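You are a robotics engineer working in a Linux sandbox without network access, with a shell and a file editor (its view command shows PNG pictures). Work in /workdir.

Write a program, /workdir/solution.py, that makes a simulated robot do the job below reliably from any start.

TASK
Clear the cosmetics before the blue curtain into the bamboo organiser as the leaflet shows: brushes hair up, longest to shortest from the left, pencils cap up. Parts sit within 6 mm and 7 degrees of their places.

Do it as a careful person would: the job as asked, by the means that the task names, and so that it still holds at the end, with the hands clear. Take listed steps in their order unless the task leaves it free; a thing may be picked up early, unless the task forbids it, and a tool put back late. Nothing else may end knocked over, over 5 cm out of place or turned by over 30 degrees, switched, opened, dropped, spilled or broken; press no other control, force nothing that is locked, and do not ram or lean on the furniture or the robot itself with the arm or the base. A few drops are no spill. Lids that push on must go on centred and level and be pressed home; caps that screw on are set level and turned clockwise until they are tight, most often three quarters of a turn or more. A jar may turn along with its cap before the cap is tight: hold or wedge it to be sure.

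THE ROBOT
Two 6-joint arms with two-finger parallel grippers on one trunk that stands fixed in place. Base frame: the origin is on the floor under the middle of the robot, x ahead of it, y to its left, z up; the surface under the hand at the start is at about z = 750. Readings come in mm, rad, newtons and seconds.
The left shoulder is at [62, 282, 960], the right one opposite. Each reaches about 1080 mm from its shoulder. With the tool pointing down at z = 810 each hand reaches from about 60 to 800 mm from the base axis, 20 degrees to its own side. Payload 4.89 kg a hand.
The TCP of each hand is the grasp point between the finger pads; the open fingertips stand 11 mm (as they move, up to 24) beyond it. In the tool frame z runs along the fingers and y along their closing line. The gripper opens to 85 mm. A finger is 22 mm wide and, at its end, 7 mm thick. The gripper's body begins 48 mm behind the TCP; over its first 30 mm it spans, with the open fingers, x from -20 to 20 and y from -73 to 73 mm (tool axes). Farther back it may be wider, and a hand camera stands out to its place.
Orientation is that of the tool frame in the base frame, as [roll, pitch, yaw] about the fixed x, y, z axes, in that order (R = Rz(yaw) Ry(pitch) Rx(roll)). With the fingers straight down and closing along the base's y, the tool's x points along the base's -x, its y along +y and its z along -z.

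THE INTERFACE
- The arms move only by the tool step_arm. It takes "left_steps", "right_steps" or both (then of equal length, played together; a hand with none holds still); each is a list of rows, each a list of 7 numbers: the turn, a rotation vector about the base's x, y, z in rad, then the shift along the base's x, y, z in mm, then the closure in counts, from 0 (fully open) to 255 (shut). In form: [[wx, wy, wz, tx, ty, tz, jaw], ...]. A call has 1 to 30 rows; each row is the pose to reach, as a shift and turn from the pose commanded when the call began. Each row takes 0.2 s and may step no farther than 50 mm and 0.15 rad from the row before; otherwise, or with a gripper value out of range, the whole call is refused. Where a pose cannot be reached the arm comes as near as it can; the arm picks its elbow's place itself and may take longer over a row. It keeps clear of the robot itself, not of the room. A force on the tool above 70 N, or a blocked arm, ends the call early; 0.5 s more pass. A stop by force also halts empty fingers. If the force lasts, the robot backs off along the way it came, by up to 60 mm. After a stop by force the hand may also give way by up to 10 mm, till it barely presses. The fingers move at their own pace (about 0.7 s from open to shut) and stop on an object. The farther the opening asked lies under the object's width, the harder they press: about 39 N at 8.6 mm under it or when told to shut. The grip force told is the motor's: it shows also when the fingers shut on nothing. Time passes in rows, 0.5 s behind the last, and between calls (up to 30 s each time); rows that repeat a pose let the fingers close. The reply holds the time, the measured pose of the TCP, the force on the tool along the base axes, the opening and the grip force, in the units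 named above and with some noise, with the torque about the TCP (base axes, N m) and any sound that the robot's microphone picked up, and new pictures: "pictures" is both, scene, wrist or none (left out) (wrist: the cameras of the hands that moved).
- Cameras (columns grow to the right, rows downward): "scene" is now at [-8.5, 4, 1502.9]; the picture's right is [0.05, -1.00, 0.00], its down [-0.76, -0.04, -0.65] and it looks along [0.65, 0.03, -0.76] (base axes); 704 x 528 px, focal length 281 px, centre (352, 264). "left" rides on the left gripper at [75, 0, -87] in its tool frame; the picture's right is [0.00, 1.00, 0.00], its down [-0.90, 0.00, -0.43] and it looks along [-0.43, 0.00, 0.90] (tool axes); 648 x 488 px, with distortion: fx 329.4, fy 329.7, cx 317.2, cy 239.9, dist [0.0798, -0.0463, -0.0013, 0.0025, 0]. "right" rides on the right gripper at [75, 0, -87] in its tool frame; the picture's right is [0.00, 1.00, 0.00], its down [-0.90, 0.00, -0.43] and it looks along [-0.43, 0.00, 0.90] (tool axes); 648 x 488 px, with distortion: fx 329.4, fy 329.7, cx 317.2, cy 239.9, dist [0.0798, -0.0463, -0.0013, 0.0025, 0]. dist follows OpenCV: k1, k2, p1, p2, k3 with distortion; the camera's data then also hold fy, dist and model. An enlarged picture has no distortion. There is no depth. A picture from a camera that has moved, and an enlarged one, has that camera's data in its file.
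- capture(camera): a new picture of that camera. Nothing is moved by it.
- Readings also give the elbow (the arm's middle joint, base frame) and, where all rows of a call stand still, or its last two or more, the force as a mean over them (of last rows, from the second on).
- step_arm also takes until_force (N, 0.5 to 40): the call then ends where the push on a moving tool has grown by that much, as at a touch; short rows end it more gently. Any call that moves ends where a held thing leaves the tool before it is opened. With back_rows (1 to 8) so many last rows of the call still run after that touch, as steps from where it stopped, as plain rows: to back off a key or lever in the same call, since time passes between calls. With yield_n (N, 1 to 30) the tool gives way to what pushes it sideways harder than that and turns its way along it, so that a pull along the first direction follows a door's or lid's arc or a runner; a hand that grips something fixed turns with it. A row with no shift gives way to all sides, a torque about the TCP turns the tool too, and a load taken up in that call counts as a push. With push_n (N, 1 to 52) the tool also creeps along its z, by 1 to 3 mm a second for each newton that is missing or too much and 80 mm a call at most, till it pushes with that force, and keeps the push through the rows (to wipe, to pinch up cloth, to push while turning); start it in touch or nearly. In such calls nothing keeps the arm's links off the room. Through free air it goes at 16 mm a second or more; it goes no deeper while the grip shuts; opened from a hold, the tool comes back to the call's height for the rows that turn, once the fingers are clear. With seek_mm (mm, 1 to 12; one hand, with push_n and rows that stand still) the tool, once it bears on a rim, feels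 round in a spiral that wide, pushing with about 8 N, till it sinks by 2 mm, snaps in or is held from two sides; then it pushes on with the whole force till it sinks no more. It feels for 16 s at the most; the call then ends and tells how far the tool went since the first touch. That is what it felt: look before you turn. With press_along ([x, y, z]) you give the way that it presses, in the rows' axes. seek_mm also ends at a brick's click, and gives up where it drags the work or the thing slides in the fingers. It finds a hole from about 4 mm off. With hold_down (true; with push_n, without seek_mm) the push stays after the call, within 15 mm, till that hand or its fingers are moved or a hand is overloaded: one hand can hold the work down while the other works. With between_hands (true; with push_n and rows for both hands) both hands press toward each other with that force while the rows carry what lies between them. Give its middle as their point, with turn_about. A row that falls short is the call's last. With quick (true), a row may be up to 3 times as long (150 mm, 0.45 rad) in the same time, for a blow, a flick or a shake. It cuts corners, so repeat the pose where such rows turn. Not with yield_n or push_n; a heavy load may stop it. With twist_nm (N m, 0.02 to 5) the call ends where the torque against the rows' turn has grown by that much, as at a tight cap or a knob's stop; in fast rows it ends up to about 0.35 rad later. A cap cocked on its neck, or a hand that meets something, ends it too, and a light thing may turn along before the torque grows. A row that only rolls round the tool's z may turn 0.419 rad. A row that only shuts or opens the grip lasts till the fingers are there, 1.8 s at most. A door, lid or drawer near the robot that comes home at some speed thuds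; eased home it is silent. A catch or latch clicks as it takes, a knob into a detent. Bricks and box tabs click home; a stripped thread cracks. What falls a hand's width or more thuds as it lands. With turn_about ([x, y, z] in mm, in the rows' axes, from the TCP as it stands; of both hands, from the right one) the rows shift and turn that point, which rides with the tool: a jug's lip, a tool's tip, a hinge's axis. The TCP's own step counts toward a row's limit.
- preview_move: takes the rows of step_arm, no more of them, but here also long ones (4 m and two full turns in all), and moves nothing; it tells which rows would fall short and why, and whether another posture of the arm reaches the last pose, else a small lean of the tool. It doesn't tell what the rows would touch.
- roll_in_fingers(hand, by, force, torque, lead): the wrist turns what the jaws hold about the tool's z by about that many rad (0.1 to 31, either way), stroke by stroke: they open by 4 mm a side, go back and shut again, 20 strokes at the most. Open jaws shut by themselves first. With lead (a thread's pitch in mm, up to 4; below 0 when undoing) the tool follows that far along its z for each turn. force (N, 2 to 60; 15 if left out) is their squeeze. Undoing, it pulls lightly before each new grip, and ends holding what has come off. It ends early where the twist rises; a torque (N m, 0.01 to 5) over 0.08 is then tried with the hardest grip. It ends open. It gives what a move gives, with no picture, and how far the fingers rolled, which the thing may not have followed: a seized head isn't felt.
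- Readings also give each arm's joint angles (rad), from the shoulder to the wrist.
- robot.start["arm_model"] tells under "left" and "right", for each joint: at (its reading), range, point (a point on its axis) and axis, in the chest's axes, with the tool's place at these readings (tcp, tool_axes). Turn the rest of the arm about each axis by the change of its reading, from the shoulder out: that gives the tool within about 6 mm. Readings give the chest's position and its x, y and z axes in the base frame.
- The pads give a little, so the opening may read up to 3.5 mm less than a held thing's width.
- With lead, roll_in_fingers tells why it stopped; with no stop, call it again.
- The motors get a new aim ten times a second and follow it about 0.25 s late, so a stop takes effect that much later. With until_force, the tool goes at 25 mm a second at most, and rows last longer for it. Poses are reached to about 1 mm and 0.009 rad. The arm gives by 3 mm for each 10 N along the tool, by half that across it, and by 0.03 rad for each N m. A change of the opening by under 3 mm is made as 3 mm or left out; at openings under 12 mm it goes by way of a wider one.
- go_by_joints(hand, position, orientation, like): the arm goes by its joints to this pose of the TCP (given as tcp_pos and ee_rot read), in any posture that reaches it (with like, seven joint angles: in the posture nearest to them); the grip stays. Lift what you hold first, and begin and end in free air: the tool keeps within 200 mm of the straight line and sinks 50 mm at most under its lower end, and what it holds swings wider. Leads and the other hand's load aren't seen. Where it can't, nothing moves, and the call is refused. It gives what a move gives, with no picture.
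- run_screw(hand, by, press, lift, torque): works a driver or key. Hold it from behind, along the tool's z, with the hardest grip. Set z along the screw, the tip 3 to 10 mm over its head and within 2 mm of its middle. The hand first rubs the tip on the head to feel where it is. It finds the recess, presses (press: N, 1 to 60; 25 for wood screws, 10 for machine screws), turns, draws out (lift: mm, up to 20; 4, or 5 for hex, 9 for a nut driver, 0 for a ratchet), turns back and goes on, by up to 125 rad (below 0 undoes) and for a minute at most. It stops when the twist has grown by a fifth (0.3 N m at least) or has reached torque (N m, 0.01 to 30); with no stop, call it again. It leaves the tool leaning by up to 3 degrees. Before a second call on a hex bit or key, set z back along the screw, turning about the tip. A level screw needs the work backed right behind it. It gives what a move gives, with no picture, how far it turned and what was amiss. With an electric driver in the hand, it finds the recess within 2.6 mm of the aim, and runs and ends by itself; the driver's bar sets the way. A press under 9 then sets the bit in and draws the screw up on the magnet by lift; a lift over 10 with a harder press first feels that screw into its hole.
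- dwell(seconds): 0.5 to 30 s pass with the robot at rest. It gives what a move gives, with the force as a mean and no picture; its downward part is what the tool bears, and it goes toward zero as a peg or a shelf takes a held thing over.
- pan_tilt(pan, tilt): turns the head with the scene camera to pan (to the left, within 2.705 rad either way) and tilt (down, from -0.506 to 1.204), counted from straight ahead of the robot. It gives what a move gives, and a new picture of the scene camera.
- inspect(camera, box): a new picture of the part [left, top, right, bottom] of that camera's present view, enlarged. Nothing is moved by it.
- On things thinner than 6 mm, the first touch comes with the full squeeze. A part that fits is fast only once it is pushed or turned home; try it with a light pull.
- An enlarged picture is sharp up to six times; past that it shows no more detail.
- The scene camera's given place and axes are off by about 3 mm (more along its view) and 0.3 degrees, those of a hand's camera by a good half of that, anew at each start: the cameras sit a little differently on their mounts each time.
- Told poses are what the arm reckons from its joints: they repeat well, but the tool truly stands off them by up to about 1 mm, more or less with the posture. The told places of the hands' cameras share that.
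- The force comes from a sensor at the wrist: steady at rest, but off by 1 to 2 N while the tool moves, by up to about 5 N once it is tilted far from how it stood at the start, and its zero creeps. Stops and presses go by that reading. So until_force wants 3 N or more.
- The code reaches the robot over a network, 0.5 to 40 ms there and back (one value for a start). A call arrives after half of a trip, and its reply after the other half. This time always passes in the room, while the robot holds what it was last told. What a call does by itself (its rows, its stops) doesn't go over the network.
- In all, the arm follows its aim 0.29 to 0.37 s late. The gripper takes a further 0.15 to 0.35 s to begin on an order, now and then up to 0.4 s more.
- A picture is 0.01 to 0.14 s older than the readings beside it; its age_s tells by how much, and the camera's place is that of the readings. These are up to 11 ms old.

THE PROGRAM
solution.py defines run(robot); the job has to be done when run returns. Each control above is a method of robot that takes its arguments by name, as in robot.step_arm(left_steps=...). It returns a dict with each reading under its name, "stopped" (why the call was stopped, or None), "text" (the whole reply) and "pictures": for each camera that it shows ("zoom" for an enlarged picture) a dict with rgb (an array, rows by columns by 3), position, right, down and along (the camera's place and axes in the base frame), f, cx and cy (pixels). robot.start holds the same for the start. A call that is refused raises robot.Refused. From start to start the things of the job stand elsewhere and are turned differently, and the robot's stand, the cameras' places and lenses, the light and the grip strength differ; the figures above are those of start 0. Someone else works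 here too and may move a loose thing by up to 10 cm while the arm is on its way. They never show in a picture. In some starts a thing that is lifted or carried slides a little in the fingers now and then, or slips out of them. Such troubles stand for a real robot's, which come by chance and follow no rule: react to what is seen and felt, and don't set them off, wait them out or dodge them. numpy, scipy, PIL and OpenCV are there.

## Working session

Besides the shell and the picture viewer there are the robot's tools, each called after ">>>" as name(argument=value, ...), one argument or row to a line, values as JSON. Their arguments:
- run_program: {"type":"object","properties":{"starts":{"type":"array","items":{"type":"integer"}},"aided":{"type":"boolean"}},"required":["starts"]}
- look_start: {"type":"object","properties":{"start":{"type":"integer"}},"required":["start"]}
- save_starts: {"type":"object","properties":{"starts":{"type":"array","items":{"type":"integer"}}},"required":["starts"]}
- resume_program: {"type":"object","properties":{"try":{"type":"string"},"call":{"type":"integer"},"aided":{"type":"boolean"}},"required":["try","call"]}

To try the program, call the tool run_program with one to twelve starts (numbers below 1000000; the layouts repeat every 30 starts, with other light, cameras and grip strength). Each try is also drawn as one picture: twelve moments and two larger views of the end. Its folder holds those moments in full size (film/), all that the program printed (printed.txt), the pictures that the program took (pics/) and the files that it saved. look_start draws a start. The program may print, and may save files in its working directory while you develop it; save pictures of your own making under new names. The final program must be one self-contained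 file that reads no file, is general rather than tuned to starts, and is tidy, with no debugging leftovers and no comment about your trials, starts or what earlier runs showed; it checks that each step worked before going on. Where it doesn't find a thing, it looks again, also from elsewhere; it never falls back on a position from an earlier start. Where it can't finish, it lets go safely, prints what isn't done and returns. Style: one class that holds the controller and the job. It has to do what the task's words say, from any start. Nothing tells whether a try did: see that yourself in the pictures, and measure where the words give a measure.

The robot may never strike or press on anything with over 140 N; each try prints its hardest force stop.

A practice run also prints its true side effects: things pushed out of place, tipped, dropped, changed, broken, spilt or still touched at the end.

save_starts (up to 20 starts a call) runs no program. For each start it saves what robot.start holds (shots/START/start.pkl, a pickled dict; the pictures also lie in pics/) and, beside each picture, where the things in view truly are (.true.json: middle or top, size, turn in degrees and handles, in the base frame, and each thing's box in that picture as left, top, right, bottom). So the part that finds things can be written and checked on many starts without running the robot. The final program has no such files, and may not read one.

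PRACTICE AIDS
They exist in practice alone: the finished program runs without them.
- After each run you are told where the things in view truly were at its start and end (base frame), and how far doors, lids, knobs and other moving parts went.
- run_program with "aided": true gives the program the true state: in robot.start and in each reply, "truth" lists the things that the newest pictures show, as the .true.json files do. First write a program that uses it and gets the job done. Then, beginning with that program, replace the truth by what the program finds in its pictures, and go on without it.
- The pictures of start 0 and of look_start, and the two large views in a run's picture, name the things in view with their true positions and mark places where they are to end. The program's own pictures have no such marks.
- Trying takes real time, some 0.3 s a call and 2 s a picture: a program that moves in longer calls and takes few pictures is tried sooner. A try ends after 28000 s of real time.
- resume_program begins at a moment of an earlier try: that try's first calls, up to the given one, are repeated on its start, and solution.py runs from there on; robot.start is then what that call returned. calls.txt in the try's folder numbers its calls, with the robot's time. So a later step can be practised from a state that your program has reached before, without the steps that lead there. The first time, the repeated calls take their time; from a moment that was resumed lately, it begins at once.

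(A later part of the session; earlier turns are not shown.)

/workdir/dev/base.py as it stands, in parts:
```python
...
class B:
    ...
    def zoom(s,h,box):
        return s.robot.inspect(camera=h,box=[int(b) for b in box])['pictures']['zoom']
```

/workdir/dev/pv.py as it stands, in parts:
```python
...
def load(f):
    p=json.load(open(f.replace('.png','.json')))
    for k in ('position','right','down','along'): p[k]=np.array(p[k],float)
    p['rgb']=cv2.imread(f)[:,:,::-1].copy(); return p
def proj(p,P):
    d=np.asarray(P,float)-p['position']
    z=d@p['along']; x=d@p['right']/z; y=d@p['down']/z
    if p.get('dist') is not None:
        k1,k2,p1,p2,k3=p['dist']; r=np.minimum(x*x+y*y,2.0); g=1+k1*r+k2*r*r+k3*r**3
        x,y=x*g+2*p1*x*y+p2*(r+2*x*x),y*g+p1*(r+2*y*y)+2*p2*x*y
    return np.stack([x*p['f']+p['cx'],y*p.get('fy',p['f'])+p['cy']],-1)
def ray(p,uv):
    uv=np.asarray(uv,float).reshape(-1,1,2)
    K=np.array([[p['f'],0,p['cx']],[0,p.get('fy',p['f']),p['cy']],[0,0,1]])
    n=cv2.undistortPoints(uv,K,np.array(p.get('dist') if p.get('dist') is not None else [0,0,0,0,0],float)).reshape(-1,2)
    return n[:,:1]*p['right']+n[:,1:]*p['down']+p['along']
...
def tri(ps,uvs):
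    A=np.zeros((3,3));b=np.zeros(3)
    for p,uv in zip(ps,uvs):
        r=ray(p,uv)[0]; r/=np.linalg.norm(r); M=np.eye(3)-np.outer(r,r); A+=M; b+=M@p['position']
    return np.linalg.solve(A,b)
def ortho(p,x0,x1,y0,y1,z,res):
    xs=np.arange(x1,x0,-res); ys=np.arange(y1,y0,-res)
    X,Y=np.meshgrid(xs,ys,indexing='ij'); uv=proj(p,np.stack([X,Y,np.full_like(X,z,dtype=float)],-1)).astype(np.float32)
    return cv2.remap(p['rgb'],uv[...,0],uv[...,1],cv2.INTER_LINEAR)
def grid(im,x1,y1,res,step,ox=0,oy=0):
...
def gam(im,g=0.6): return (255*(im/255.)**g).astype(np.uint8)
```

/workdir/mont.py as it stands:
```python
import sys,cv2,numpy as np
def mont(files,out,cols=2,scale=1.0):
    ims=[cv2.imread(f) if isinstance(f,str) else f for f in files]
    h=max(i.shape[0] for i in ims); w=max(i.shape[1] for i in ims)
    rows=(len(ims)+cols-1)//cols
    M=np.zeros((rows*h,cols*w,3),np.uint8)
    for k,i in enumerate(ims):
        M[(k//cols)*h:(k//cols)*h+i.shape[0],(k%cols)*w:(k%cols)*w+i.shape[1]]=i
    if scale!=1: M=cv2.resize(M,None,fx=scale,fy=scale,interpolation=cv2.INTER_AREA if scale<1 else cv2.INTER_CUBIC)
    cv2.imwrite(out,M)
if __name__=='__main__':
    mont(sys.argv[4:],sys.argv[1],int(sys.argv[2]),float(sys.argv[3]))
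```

>>> run_program(
  starts=[1],
)

```text
start 1: the program ran to its end; ended at 48 s after 34 calls; force stops 0; side effects: none; picture: runs/008_start1/film.png
truly, at the start (base frame, mm): bamboo organiser middle [662.0, 315.0, 783.0], turned -90.0 degrees; face cream jar middle [799.0, -134.0, 770.0], turned -60.0 degrees; cleansing balm jar middle [574.0, -22.0, 767.0], turned -168.0 degrees; face powder jar middle [776.0, -266.0, 769.0], turned -100.0 degrees; foundation bottle middle [792.0, -68.0, 777.0], turned -84.0 degrees; toner bottle middle [839.0, -497.0, 827.0], turned 159.0 degrees; lotion pump bottle middle [693.0, -409.0, 822.0], turned -4.0 degrees; lip balm middle [822.0, 112.0, 757.0], turned -147.0 degrees; eyeliner pen middle [677.0, -213.0, 754.0], turned -47.0 degrees; eyebrow pencil middle [732.0, 112.0, 755.0], turned 58.0 degrees; lip liner middle [671.0, -60.0, 754.0], turned -173.0 degrees; powder brush middle [718.0, -151.0, 757.0], turned 120.0 degrees; eyeliner brush middle [704.0, 33.0, 753.0], turned -37.0 degrees; eyebrow brush middle [749.0, -31.0, 756.0], turned -85.0 degrees; blush brush middle [781.0, -329.0, 757.0], turned 160.0 degrees; lip brush middle [644.0, -305.0, 753.0], turned 160.0 degrees
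truly, at the end (base frame, mm): bamboo organiser middle [662.0, 315.0, 783.0], turned -90.0 degrees; face cream jar middle [799.0, -134.0, 770.0], turned -60.0 degrees; cleansing balm jar middle [574.0, -22.0, 767.0], turned -168.0 degrees; face powder jar middle [776.0, -266.0, 769.0], turned -100.0 degrees; foundation bottle middle [792.0, -68.0, 777.0], turned -84.0 degrees; toner bottle middle [839.0, -497.0, 827.0], turned 159.0 degrees; lotion pump bottle middle [693.0, -409.0, 822.0], turned -4.0 degrees; lip balm middle [822.0, 112.0, 757.0], turned -147.0 degrees; eyeliner pen middle [677.0, -213.0, 754.0], turned -47.0 degrees; eyebrow pencil middle [732.0, 112.0, 755.0], turned 58.0 degrees; lip liner middle [671.0, -60.0, 754.0], turned -173.0 degrees; powder brush middle [718.0, -151.0, 757.0], turned 120.0 degrees; eyeliner brush middle [704.0, 33.0, 753.0], turned -37.0 degrees; eyebrow brush middle [749.0, -31.0, 756.0], turned -85.0 degrees; blush brush middle [781.0, -329.0, 757.0], turned 160.0 degrees; lip brush middle [644.0, -305.0, 753.0], turned 160.0 degrees
right move [ 600 -276 1100] err [ 0.  -0.3  0.1] [ 0.    -0.    -0.001] None t 1.4 [0.02 0.12 0.   1.55 1.67 1.57 0.02]
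left move [ 560  200 1000] err [ 0.   0.6 -0.3] [-0.0016  0.     -0.0016] None t 2.4 [0.16 0.15 0.   1.78 1.93 1.57 0.16]
right move [ 560 -150 1140] err [0.  0.3 0. ] [ 0.0022 -0.0041 -0.0059] None t 6.2 [-0.17  0.03  0.    1.83  1.52  0.47 -1.94]
left move [ 560  200 1000] err [-0.2 -0.4 -0.1] [ 0.0004 -0.     -0.0016] None t 7.7 [0.17 0.15 0.   1.78 1.93 1.57 0.17]
left move [ 560  200 1000] err [-0.2  0.7 -0.2] [ 0.0004 -0.     -0.0016] None t 8.4 [0.17 0.15 0.   1.78 1.93 1.57 0.16]
left move [ 560  200 1000] err [ 0.2 -0.2 -0.3] [-0.      0.0016  0.0088] None t 11.9 [0.17 0.15 0.   1.78 1.93 1.57 1.75]
left move [ 560  200 1000] err [ 0.2 -0.3  0.5] [ 0.001  -0.0056 -0.0002] None t 13.3 [0.17 0.15 0.   1.78 1.94 1.57 1.74]
left move [ 560  200 1000] err [ 0.2 -0.3  0.5] [-0.      0.0036  0.0008] None t 14.1 [0.17 0.15 0.   1.78 1.92 1.57 1.74]
left move [ 560  200 1000] err [-0.2  0.9 -0.6] [-0.      0.0036  0.0008] None t 15.6 [0.16 0.15 0.   1.78 1.93 1.57 1.74]
left move [ 560  200 1000] err [ 0.2 -0.2  0.4] [-0.     -0.0056 -0.0082] None t 16.4 [0.17 0.15 0.   1.78 1.94 1.57 1.73]
0 84.8 0.0 17.6
50 68.8 0.0 18.8
100 52.0 0.0 20.0
150 34.8 0.0 21.0
180 24.8 0.0 22.2
200 18.8 0.1 23.4
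210 14.8 0.1 24.8
220 12.0 0.0 26.1
230 7.6 0.1 27.5
240 5.5 0.0 28.9
255 0.0 29.8 30.1
left move [ 450  450 1050] err [-0.2 -0.2 -0.2] [0.0006 0.     0.0004] None t 33.5 [-0.43 -0.28  0.    2.05  1.77  1.57 -0.43]
right move [ 780 -100 1050] err [ 0.   0.5 -0.8] [-0.0038 -0.0003  0.0063] None t 35.6 [-0.04  0.63  0.    1.3   1.82  0.45 -1.7 ]
right move [ 700 -100 1000] err [-0.2 -0.7  0.6] [ 0.0002 -0.0015 -0.0015] None t 36.8 [-0.05  0.51  0.    1.65  2.05  0.44 -1.69]
right move [ 560 -300 1100] err [ 0.2 -0.1  0.1] [ 0.0036 -0.005  -0.0056] None t 40.6 [-0.03  0.01  0.    1.67  1.69  1.57 -0.02]
left move [ 560  150 1100] err [-0.2 -0.1  0.2] [-0.0002  0.0037 -0.0026] None t 44.4 [-0.17  0.07  0.    1.89  1.6   0.47 -1.96]
left move [ 780  -50 1050] err [-0.6 -0.6 -0.4] [ 0.0038 -0.0033 -0.0039] None t 46.6 [ 0.16  0.76  0.    1.2   2.28  0.47 -1.22]
left move [ 650 -100 1050] err [1.1 1.3 0. ] [-0.0002 -0.0015  0.0115] None t 48.0 [ 0.27  0.58  0.    1.57  2.68  0.52 -0.98]
```

```bash
cd /workdir; cat > dev/t2.py <<'E'
import sys; sys.path+=['.','dev']
from pv import *; from mont import mont
ox,oy=662,315
import glob
fs=sorted(glob.glob('runs/007_start1/pics/*zoom.png'))[-4:]
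ims=[]
for f in fs:
    p=load(f); print(p['position']); ims.append(p['rgb'][:,:,::-1])
mont(ims,'pics/a.png',2)
E
python3 dev/t2.py
```

```text
[ 670.5  240.9 1050. ]
[ 669.2  391.4 1050.5]
[ 589.9  240.4 1050.8]
[ 590.5  389.3 1049.9]
```

View /workdir/pics/a.png

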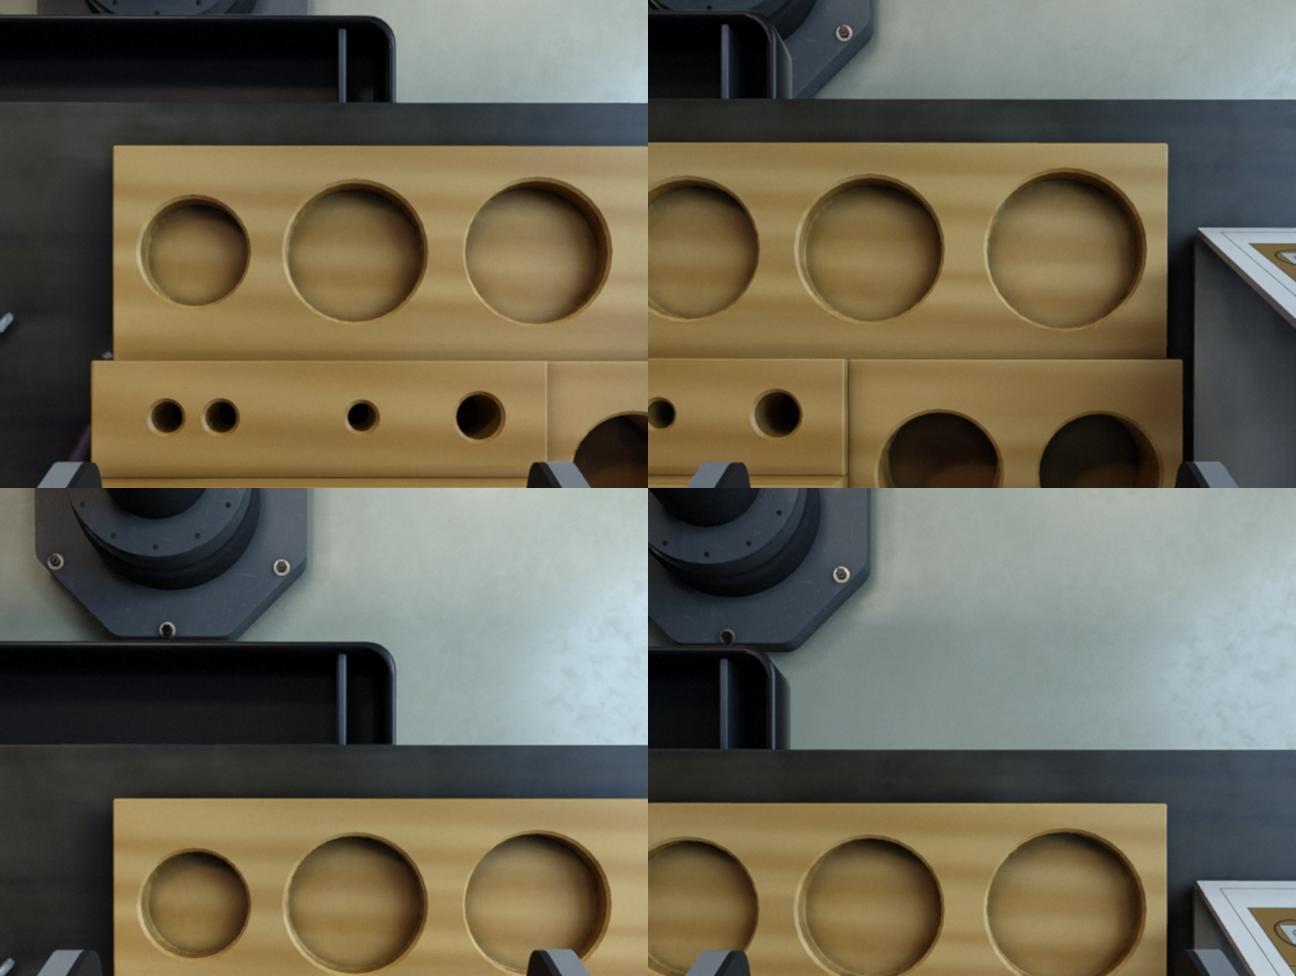

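```bash
cd /workdir; p=runs/008_start1/pics; ls $p/*.png | xargs -n1 basename | tr '\n' ' '; python3 -c "
import cv2,glob,sys
sys.path+=['dev']
from pv import *
from mont import mont
f=sorted(glob.glob('$p/*.png'))[3:]
mont([gam(cv2.imread(x)) for x in f],'pics/a.png',4,0.65)"
```

```text
000_left.png 000_right.png 000_scene.png 003_right.png 003_scene.png 004_zoom.png 007_zoom.png 008_left.png 010_zoom.png 011_zoom.png 014_zoom.png 017_zoom.png 033_right.png 035_right.png 039_left.png 041_left.png 
```

View /workdir/pics/a.png

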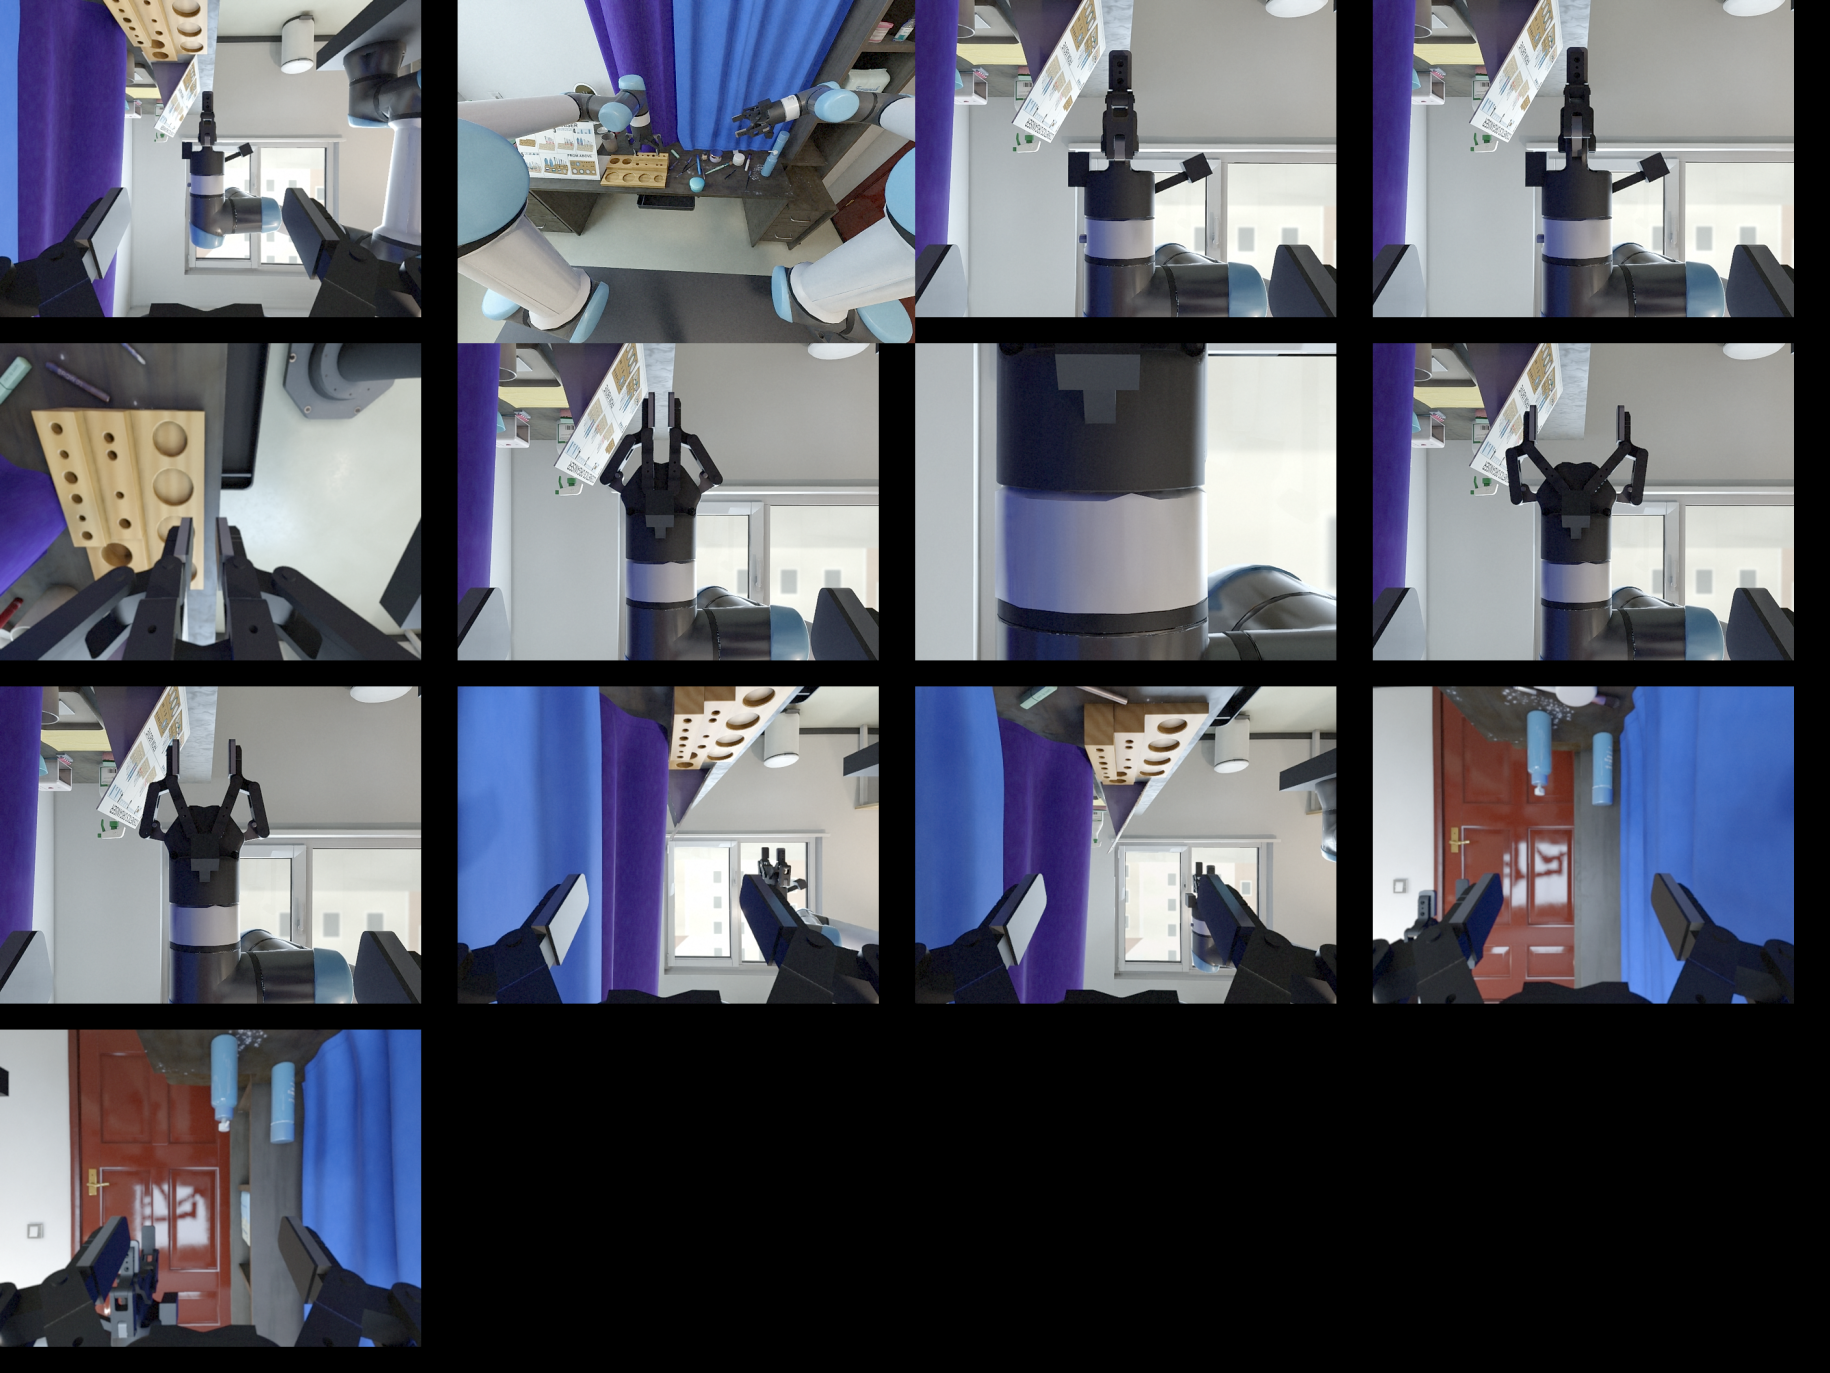

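```bash
cd /workdir; cat > dev/t3.py <<'E'
import sys; sys.path+=['.','dev']
from pv import *; from mont import mont
ims=[]
for f in ('007','010','017','014'):
    p=load(f'runs/008_start1/pics/{f}_zoom.png')
    res=.4
    us=np.arange(-100,110,res); vs=np.arange(-200,40,res)
    U,V=np.meshgrid(us,vs)
    P=np.stack([560-U,np.full_like(U,200),1000-V],-1)
    uv=proj(p,P).astype(np.float32); im=gam(cv2.remap(p['rgb'],uv[...,0],uv[...,1],cv2.INTER_CUBIC),.5)[:,:,::-1].copy()
    for u in range(-100,110,20):
        c=int((u+100)/res); im[::4,c]=(0,255,255); cv2.putText(im,str(u),(c,12),0,.4,(0,0,255))
    for v in range(-200,40,20):
        c=int((v+200)/res); im[c,::4]=(0,255,255); cv2.putText(im,str(v),(0,c),0,.4,(0,0,255))
    ims.append(im)
mont(ims,'pics/a.png',2)
for f,uv in (('033_right',(324,200)),('035_right',(265,200)),('033_right',(220,200)),('035_right',(135,200)),('003_right',(197,200)),('003_right',(27,200))):
    p=load(f'runs/008_start1/pics/{f}.png'); r=ray(p,uv)[0]; print(f,p['position'],r[0]/r[1],[round(p['position'][0]+r[0]/r[1]*(y-p['position'][1])-662) for y in (15,315)])
E
python3 dev/t3.py
```

```text
033_right [ 781.4 -210.8 1019.2] -0.029311688914429975 [113, 104]
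035_right [ 700.4 -211.8  970. ] 0.1587732852983107 [74, 122]
033_right [ 781.4 -210.8 1019.2] 0.2839667797547211 [184, 269]
035_right [ 700.4 -211.8  970. ] 0.5447380559709136 [162, 325]
003_right [ 559.8 -260.8 1109.3] 0.3665711829446374 [-1, 109]
003_right [ 559.8 -260.8 1109.3] 0.8640193930968878 [136, 395]
```

View /workdir/pics/a.png

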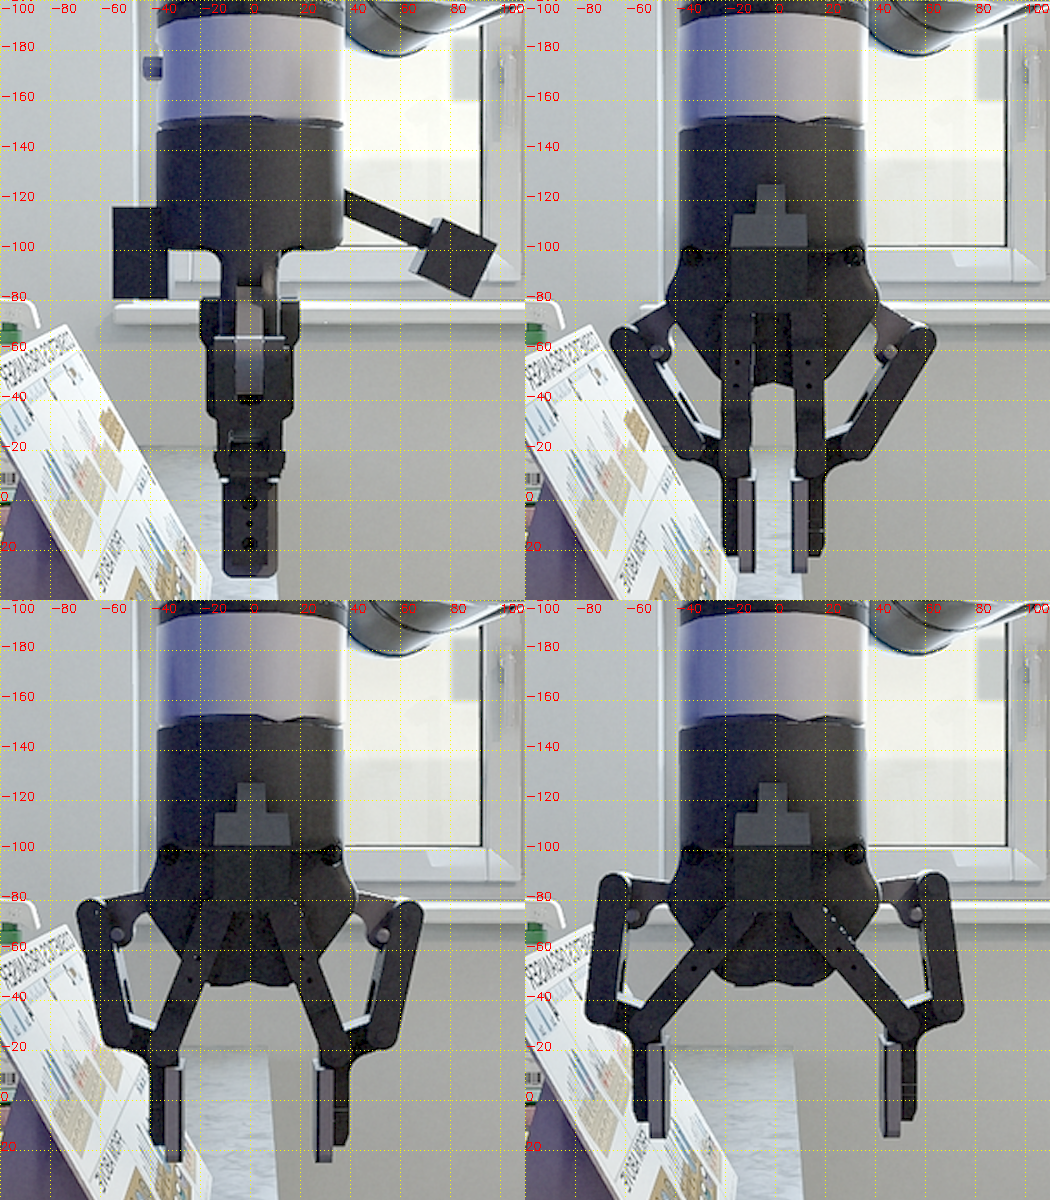

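```bash
cd /workdir; cat > dev/t4.py <<'E'
import sys; sys.path+=['.','dev']
from pv import *; from mont import mont
from scipy.optimize import least_squares
from scipy.ndimage import map_coordinates
import pickle
o=np.array([662,315,0.])
fs=sorted(glob.glob('runs/007_start1/pics/*zoom.png'))[-4:]
P=[load(f) for f in fs]
def T(*a):
    return np.round(tri([P[i] for i,_ in a],[uv for _,uv in a])-o,1)
print('front corner R',T((0,(114,146)),(2,(114,310))))
print('front corner L',T((1,(1167-648,143)),(3,(1167-648,804-488))))
print('mid corner',T((0,(547,362)),(1,(848-648,359))))
print('hole',T((0,(480,415)),(1,(776-648,413))))
print('jar2',T((0,(538,251)),(1,(870-648,248)),(2,(537,903-488)),(3,(870-648,908-488))))
print('jar3',T((0,(356,251)),(2,(355,904-488))))
L=[load(f) for f in sorted(glob.glob('runs/007_start1/pics/*left.png'))[-4:]]+[load('runs/006_start1/pics/011_left.png'),load('runs/006_start1/pics/001_left.png')]
ims=[]
for p,z in ((L[0],816),(L[1],816),(L[4],816),(L[5],816)):
    im=ortho(p,662-110,662+110,315-180,315+180,z,.45)[:,:,::-1]
    ims.append(grid(im,662+110,315+180,.45,20,662,315))
mont(ims,'pics/a.png',2)
E
python3 dev/t4.py
```

```text
front corner R [-100.8 -171.9  763.5]
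front corner L [-100.   167.9  765.9]
mid corner [  2.1  23.6 790. ]
hole [ 24.9  -6.2 793.9]
jar2 [-51.   28.5 764.8]
jar3 [-50.7 -57.5 765.2]
```

View /workdir/pics/a.png

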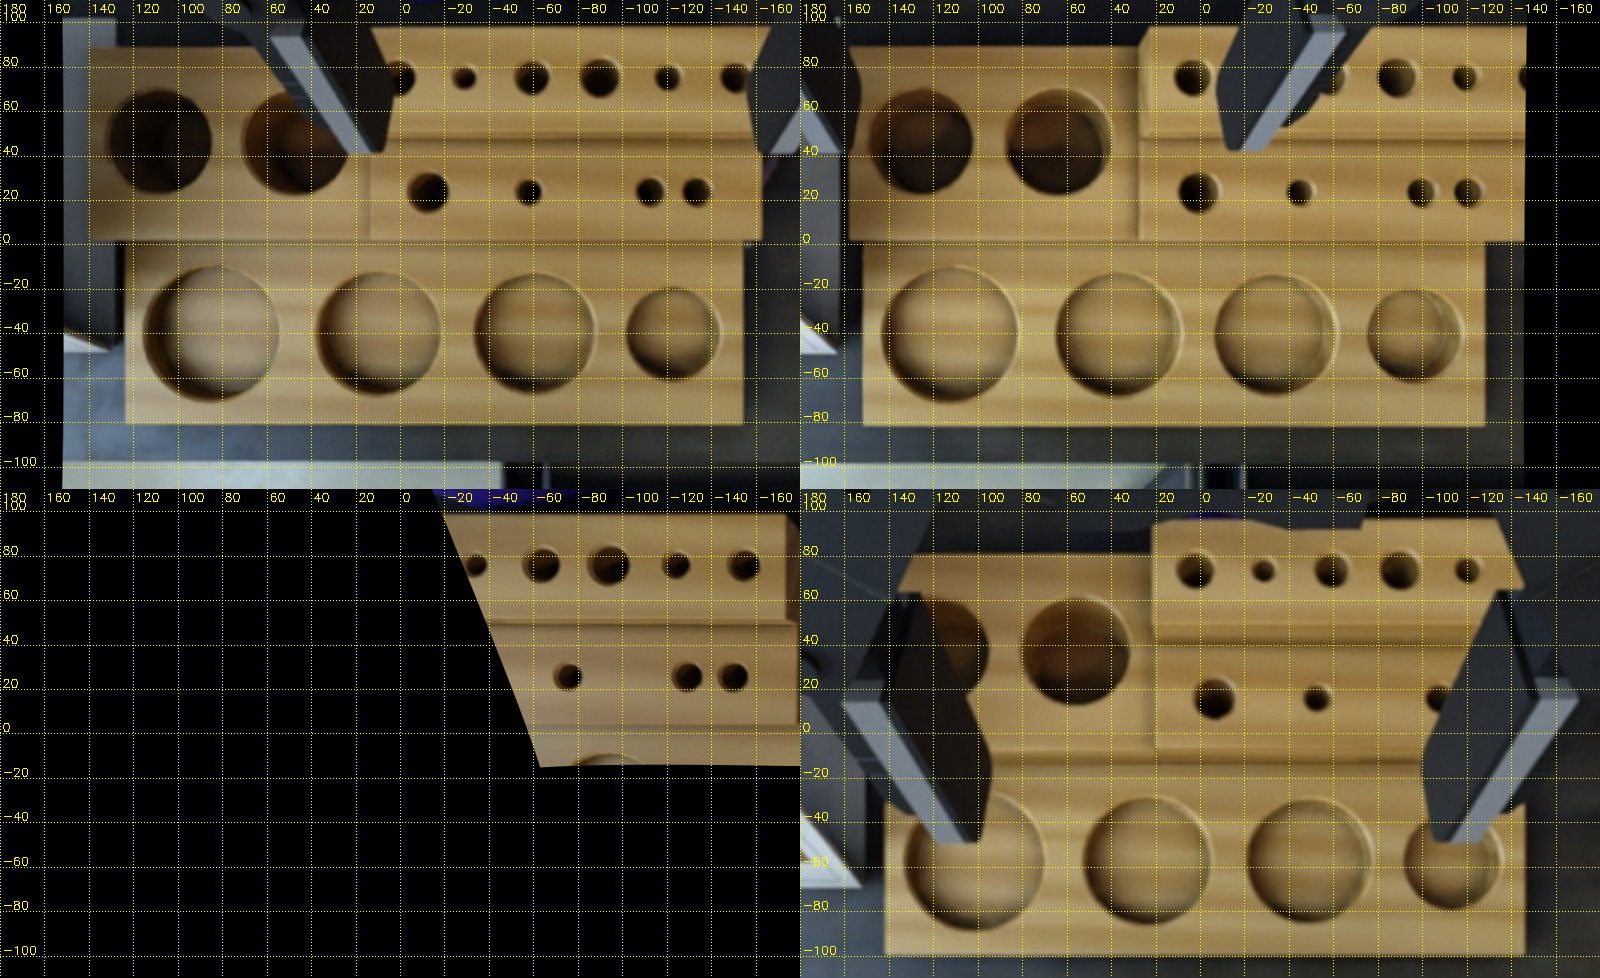

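```bash
cd /workdir; cat > dev/t5.py <<'E'
import sys; sys.path+=['.','dev']
from pv import *; from mont import mont
ims=[]
for f in ('033_right','035_right'):
    p=load(f'runs/008_start1/pics/{f}.png')
    res=.7
    us=np.arange(-150,250,res); vs=np.arange(1100,720,-res)
    U,V=np.meshgrid(us,vs)
    P=np.stack([662+U,np.full_like(U,315+180),V],-1)
    uv=proj(p,P).astype(np.float32); im=gam(cv2.remap(p['rgb'],uv[...,0],uv[...,1],cv2.INTER_CUBIC),.6)[:,:,::-1].copy()
    for u in range(-150,250,50):
        c=int((u+150)/res); im[::4,c]=(0,255,255); cv2.putText(im,str(u),(c,12),0,.4,(0,0,255))
    for v in range(1100,720,-50):
        c=int((1100-v)/res); im[c,::4]=(0,255,255); cv2.putText(im,str(v),(0,c),0,.4,(0,0,255))
    ims.append(im)
for f in ('039_left','041_left'):
    p=load(f'runs/008_start1/pics/{f}.png'); ims.append(gam(p['rgb'][::-1,::-1,::-1],.5)); print(p['position'])
mont(ims,'pics/a.png',2)
E
python3 dev/t5.py
```

```text
[ 780.4   61.1 1018.9]
[ 650.2   13.1 1019. ]
```

View /workdir/pics/a.png

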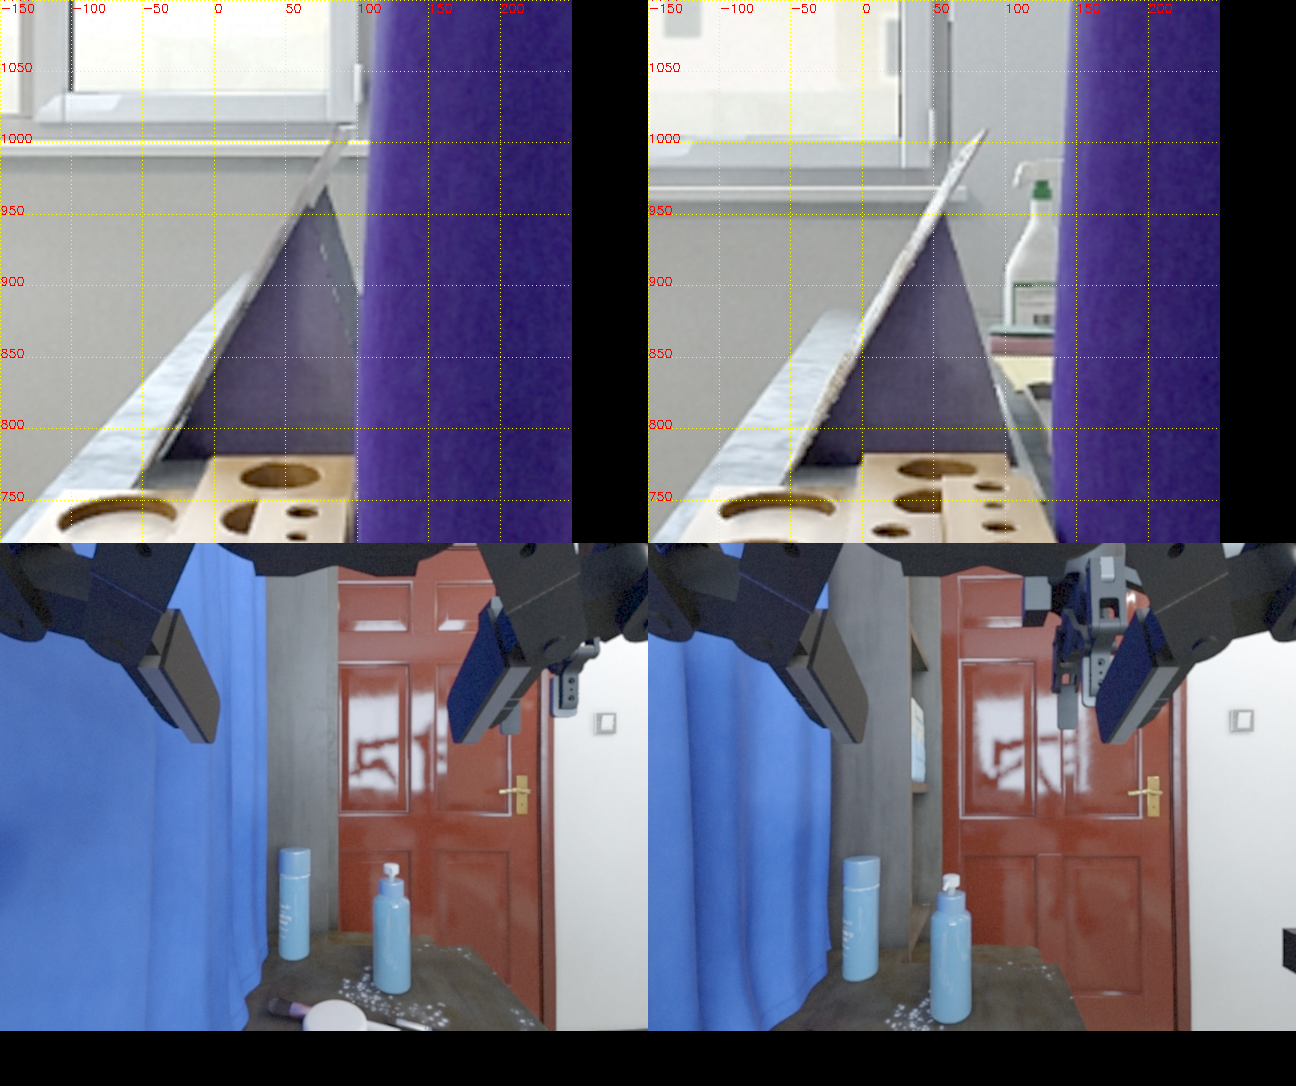

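```bash
cd /workdir; cat > dev/base.py <<'E'
import numpy as np, cv2, pickle
from scipy.spatial.transform import Rotation as Rot
def unit(v):
    v=np.asarray(v,float); return v/np.linalg.norm(v)
def frame(z,x):
    z=unit(z); x=np.asarray(x,float); x=unit(x-z*(x@z)); return np.column_stack([x,np.cross(z,x),z])
DOWN=frame([0,0,-1],[-1,0,0])
def rz(a): return Rot.from_rotvec([0,0,a]).as_matrix()
def ry(a): return Rot.from_rotvec([0,a,0]).as_matrix()
def rx(a): return Rot.from_rotvec([a,0,0]).as_matrix()
def wrap(a): return (a+np.pi)%(2*np.pi)-np.pi
def att(yaw,tilt=0): return rz(yaw)@ry(-tilt)@DOWN
def split(R):
    z=R[:,2]; ax=np.cross([0,0,-1.],z); n=np.linalg.norm(ax)
    w=ax*(np.arctan2(n,-z[2])/n) if n>1e-9 else np.zeros(3)
    x=Rot.from_rotvec(-w).apply(R[:,0]); return np.array([w[0],w[1],np.arctan2(-x[1],-x[0])])
def join(a): return Rot.from_rotvec([a[0],a[1],0]).as_matrix()@rz(a[2])@DOWN
class B:
    def __init__(s,robot):
        s.robot=robot; s.r=dict(robot.start); s.jaw={'left':0,'right':0}
        s.aim={h:s.pose(h) for h in s.jaw}
    def upd(s,r):
        s.r.update(r); return r
    def pose(s,h):
        return np.array(s.r[h+'_tcp_pos'],float),Rot.from_euler('xyz',s.r[h+'_ee_rot']).as_matrix()
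    def line(s,a,b,step,turn):
        u,v=split(a[1]),split(b[1]); d=np.asarray(b[0],float)-a[0]
        n=max(1,int(np.ceil(max(np.linalg.norm(d)/step,np.linalg.norm(v-u)/turn))))
        return [(a[0]+d*k/n,join(u+(v-u)*k/n)) for k in range(1,n+1)]
    def play(s,h,poses,**kw):
        for i in range(0,len(poses),20):
            p0,R0=s.aim[h]; part=poses[i:i+20]
            rows=[[float(x) for x in (*Rot.from_matrix(R@R0.T).as_rotvec(),*(p-p0),s.jaw[h])] for p,R in part]
            k=dict(kw)
            if i+20<len(poses): k.pop('pictures',None)
            r=s.upd(s.robot.step_arm(**{h+'_steps':rows},**k))
            s.aim[h]=s.pose(h) if r['stopped'] else part[-1]
            if r['stopped']: break
        return r
    def move(s,h,p,R=None,jaw=None,step=45,turn=0.135,hold=0,**kw):
        if R is None: R=s.aim[h][1]
        if jaw is not None: s.jaw[h]=jaw
        L=s.line(s.aim[h],(p,R),step,turn)
        r=s.play(h,L+L[-1:]*hold,**kw)
        p1,R1=s.pose(h)
        if s.verbose or r['stopped']: print(h,'move',np.round(p,1),'err',np.round(p1-p,1),np.round(Rot.from_matrix(R1@R.T).as_rotvec(),4),r['stopped'],'t',r['t'],'F',r[h+'_contact_force'],'w',r[h+'_grip_width'],r[h+'_grip_force'])
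        return r
    verbose=False
    def zoom(s,h,box):
        return s.robot.inspect(camera=h,box=[int(b) for b in box])['pictures']['zoom']
def proj(p,P):
    d=np.asarray(P,float)-p['position']; z=d@p['along']
    return np.stack([d@p['right']/z*p['f']+p['cx'],d@p['down']/z*p['f']+p['cy']],-1)
E
cat dev/base.py > solution.py; cat >> solution.py <<'E'
def run(robot):
    b=B(robot)
    T={t['name']:t for t in robot.start['truth']}
    o=np.array(T['bamboo organiser']['centre']); o[2]=0
    b.move('right',[400,-560,1100],DOWN); b.move('left',[400,540,1120],DOWN)
    sc=robot.pan_tilt(pan=0.0,tilt=0.8)['pictures']['scene']
    for y in (-330,-660):
        u,v=proj(sc,o+[40,y,770]); w=sc['f']*0.21
        b.zoom('scene',[u-w,v-w*.75,u+w,v+w*.75])
    for yaw,tilt,d in ((0,0,(-20,0)),(1.1,0,(-10,-50)),(-1.1,0,(-20,20)),(0,0.9,(-90,-60))):
        r=b.move('left',o+[d[0],d[1],990 if tilt==0 else 900],att(yaw,tilt),hold=1,pictures='wrist')
        b.zoom('left',[108,0,540,324])
    b.move('left',o+[60,-300,990],DOWN,hold=1,pictures='wrist')
    b.zoom('left',[126,0,522,297])
    b.move('left',[400,540,1120],DOWN)
    for y in (-480,-690):
        b.move('right',o+[60,y,990],DOWN,hold=1,pictures='wrist')
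        b.zoom('right',[126,0,522,297])
E
```

```text
(no output)
```

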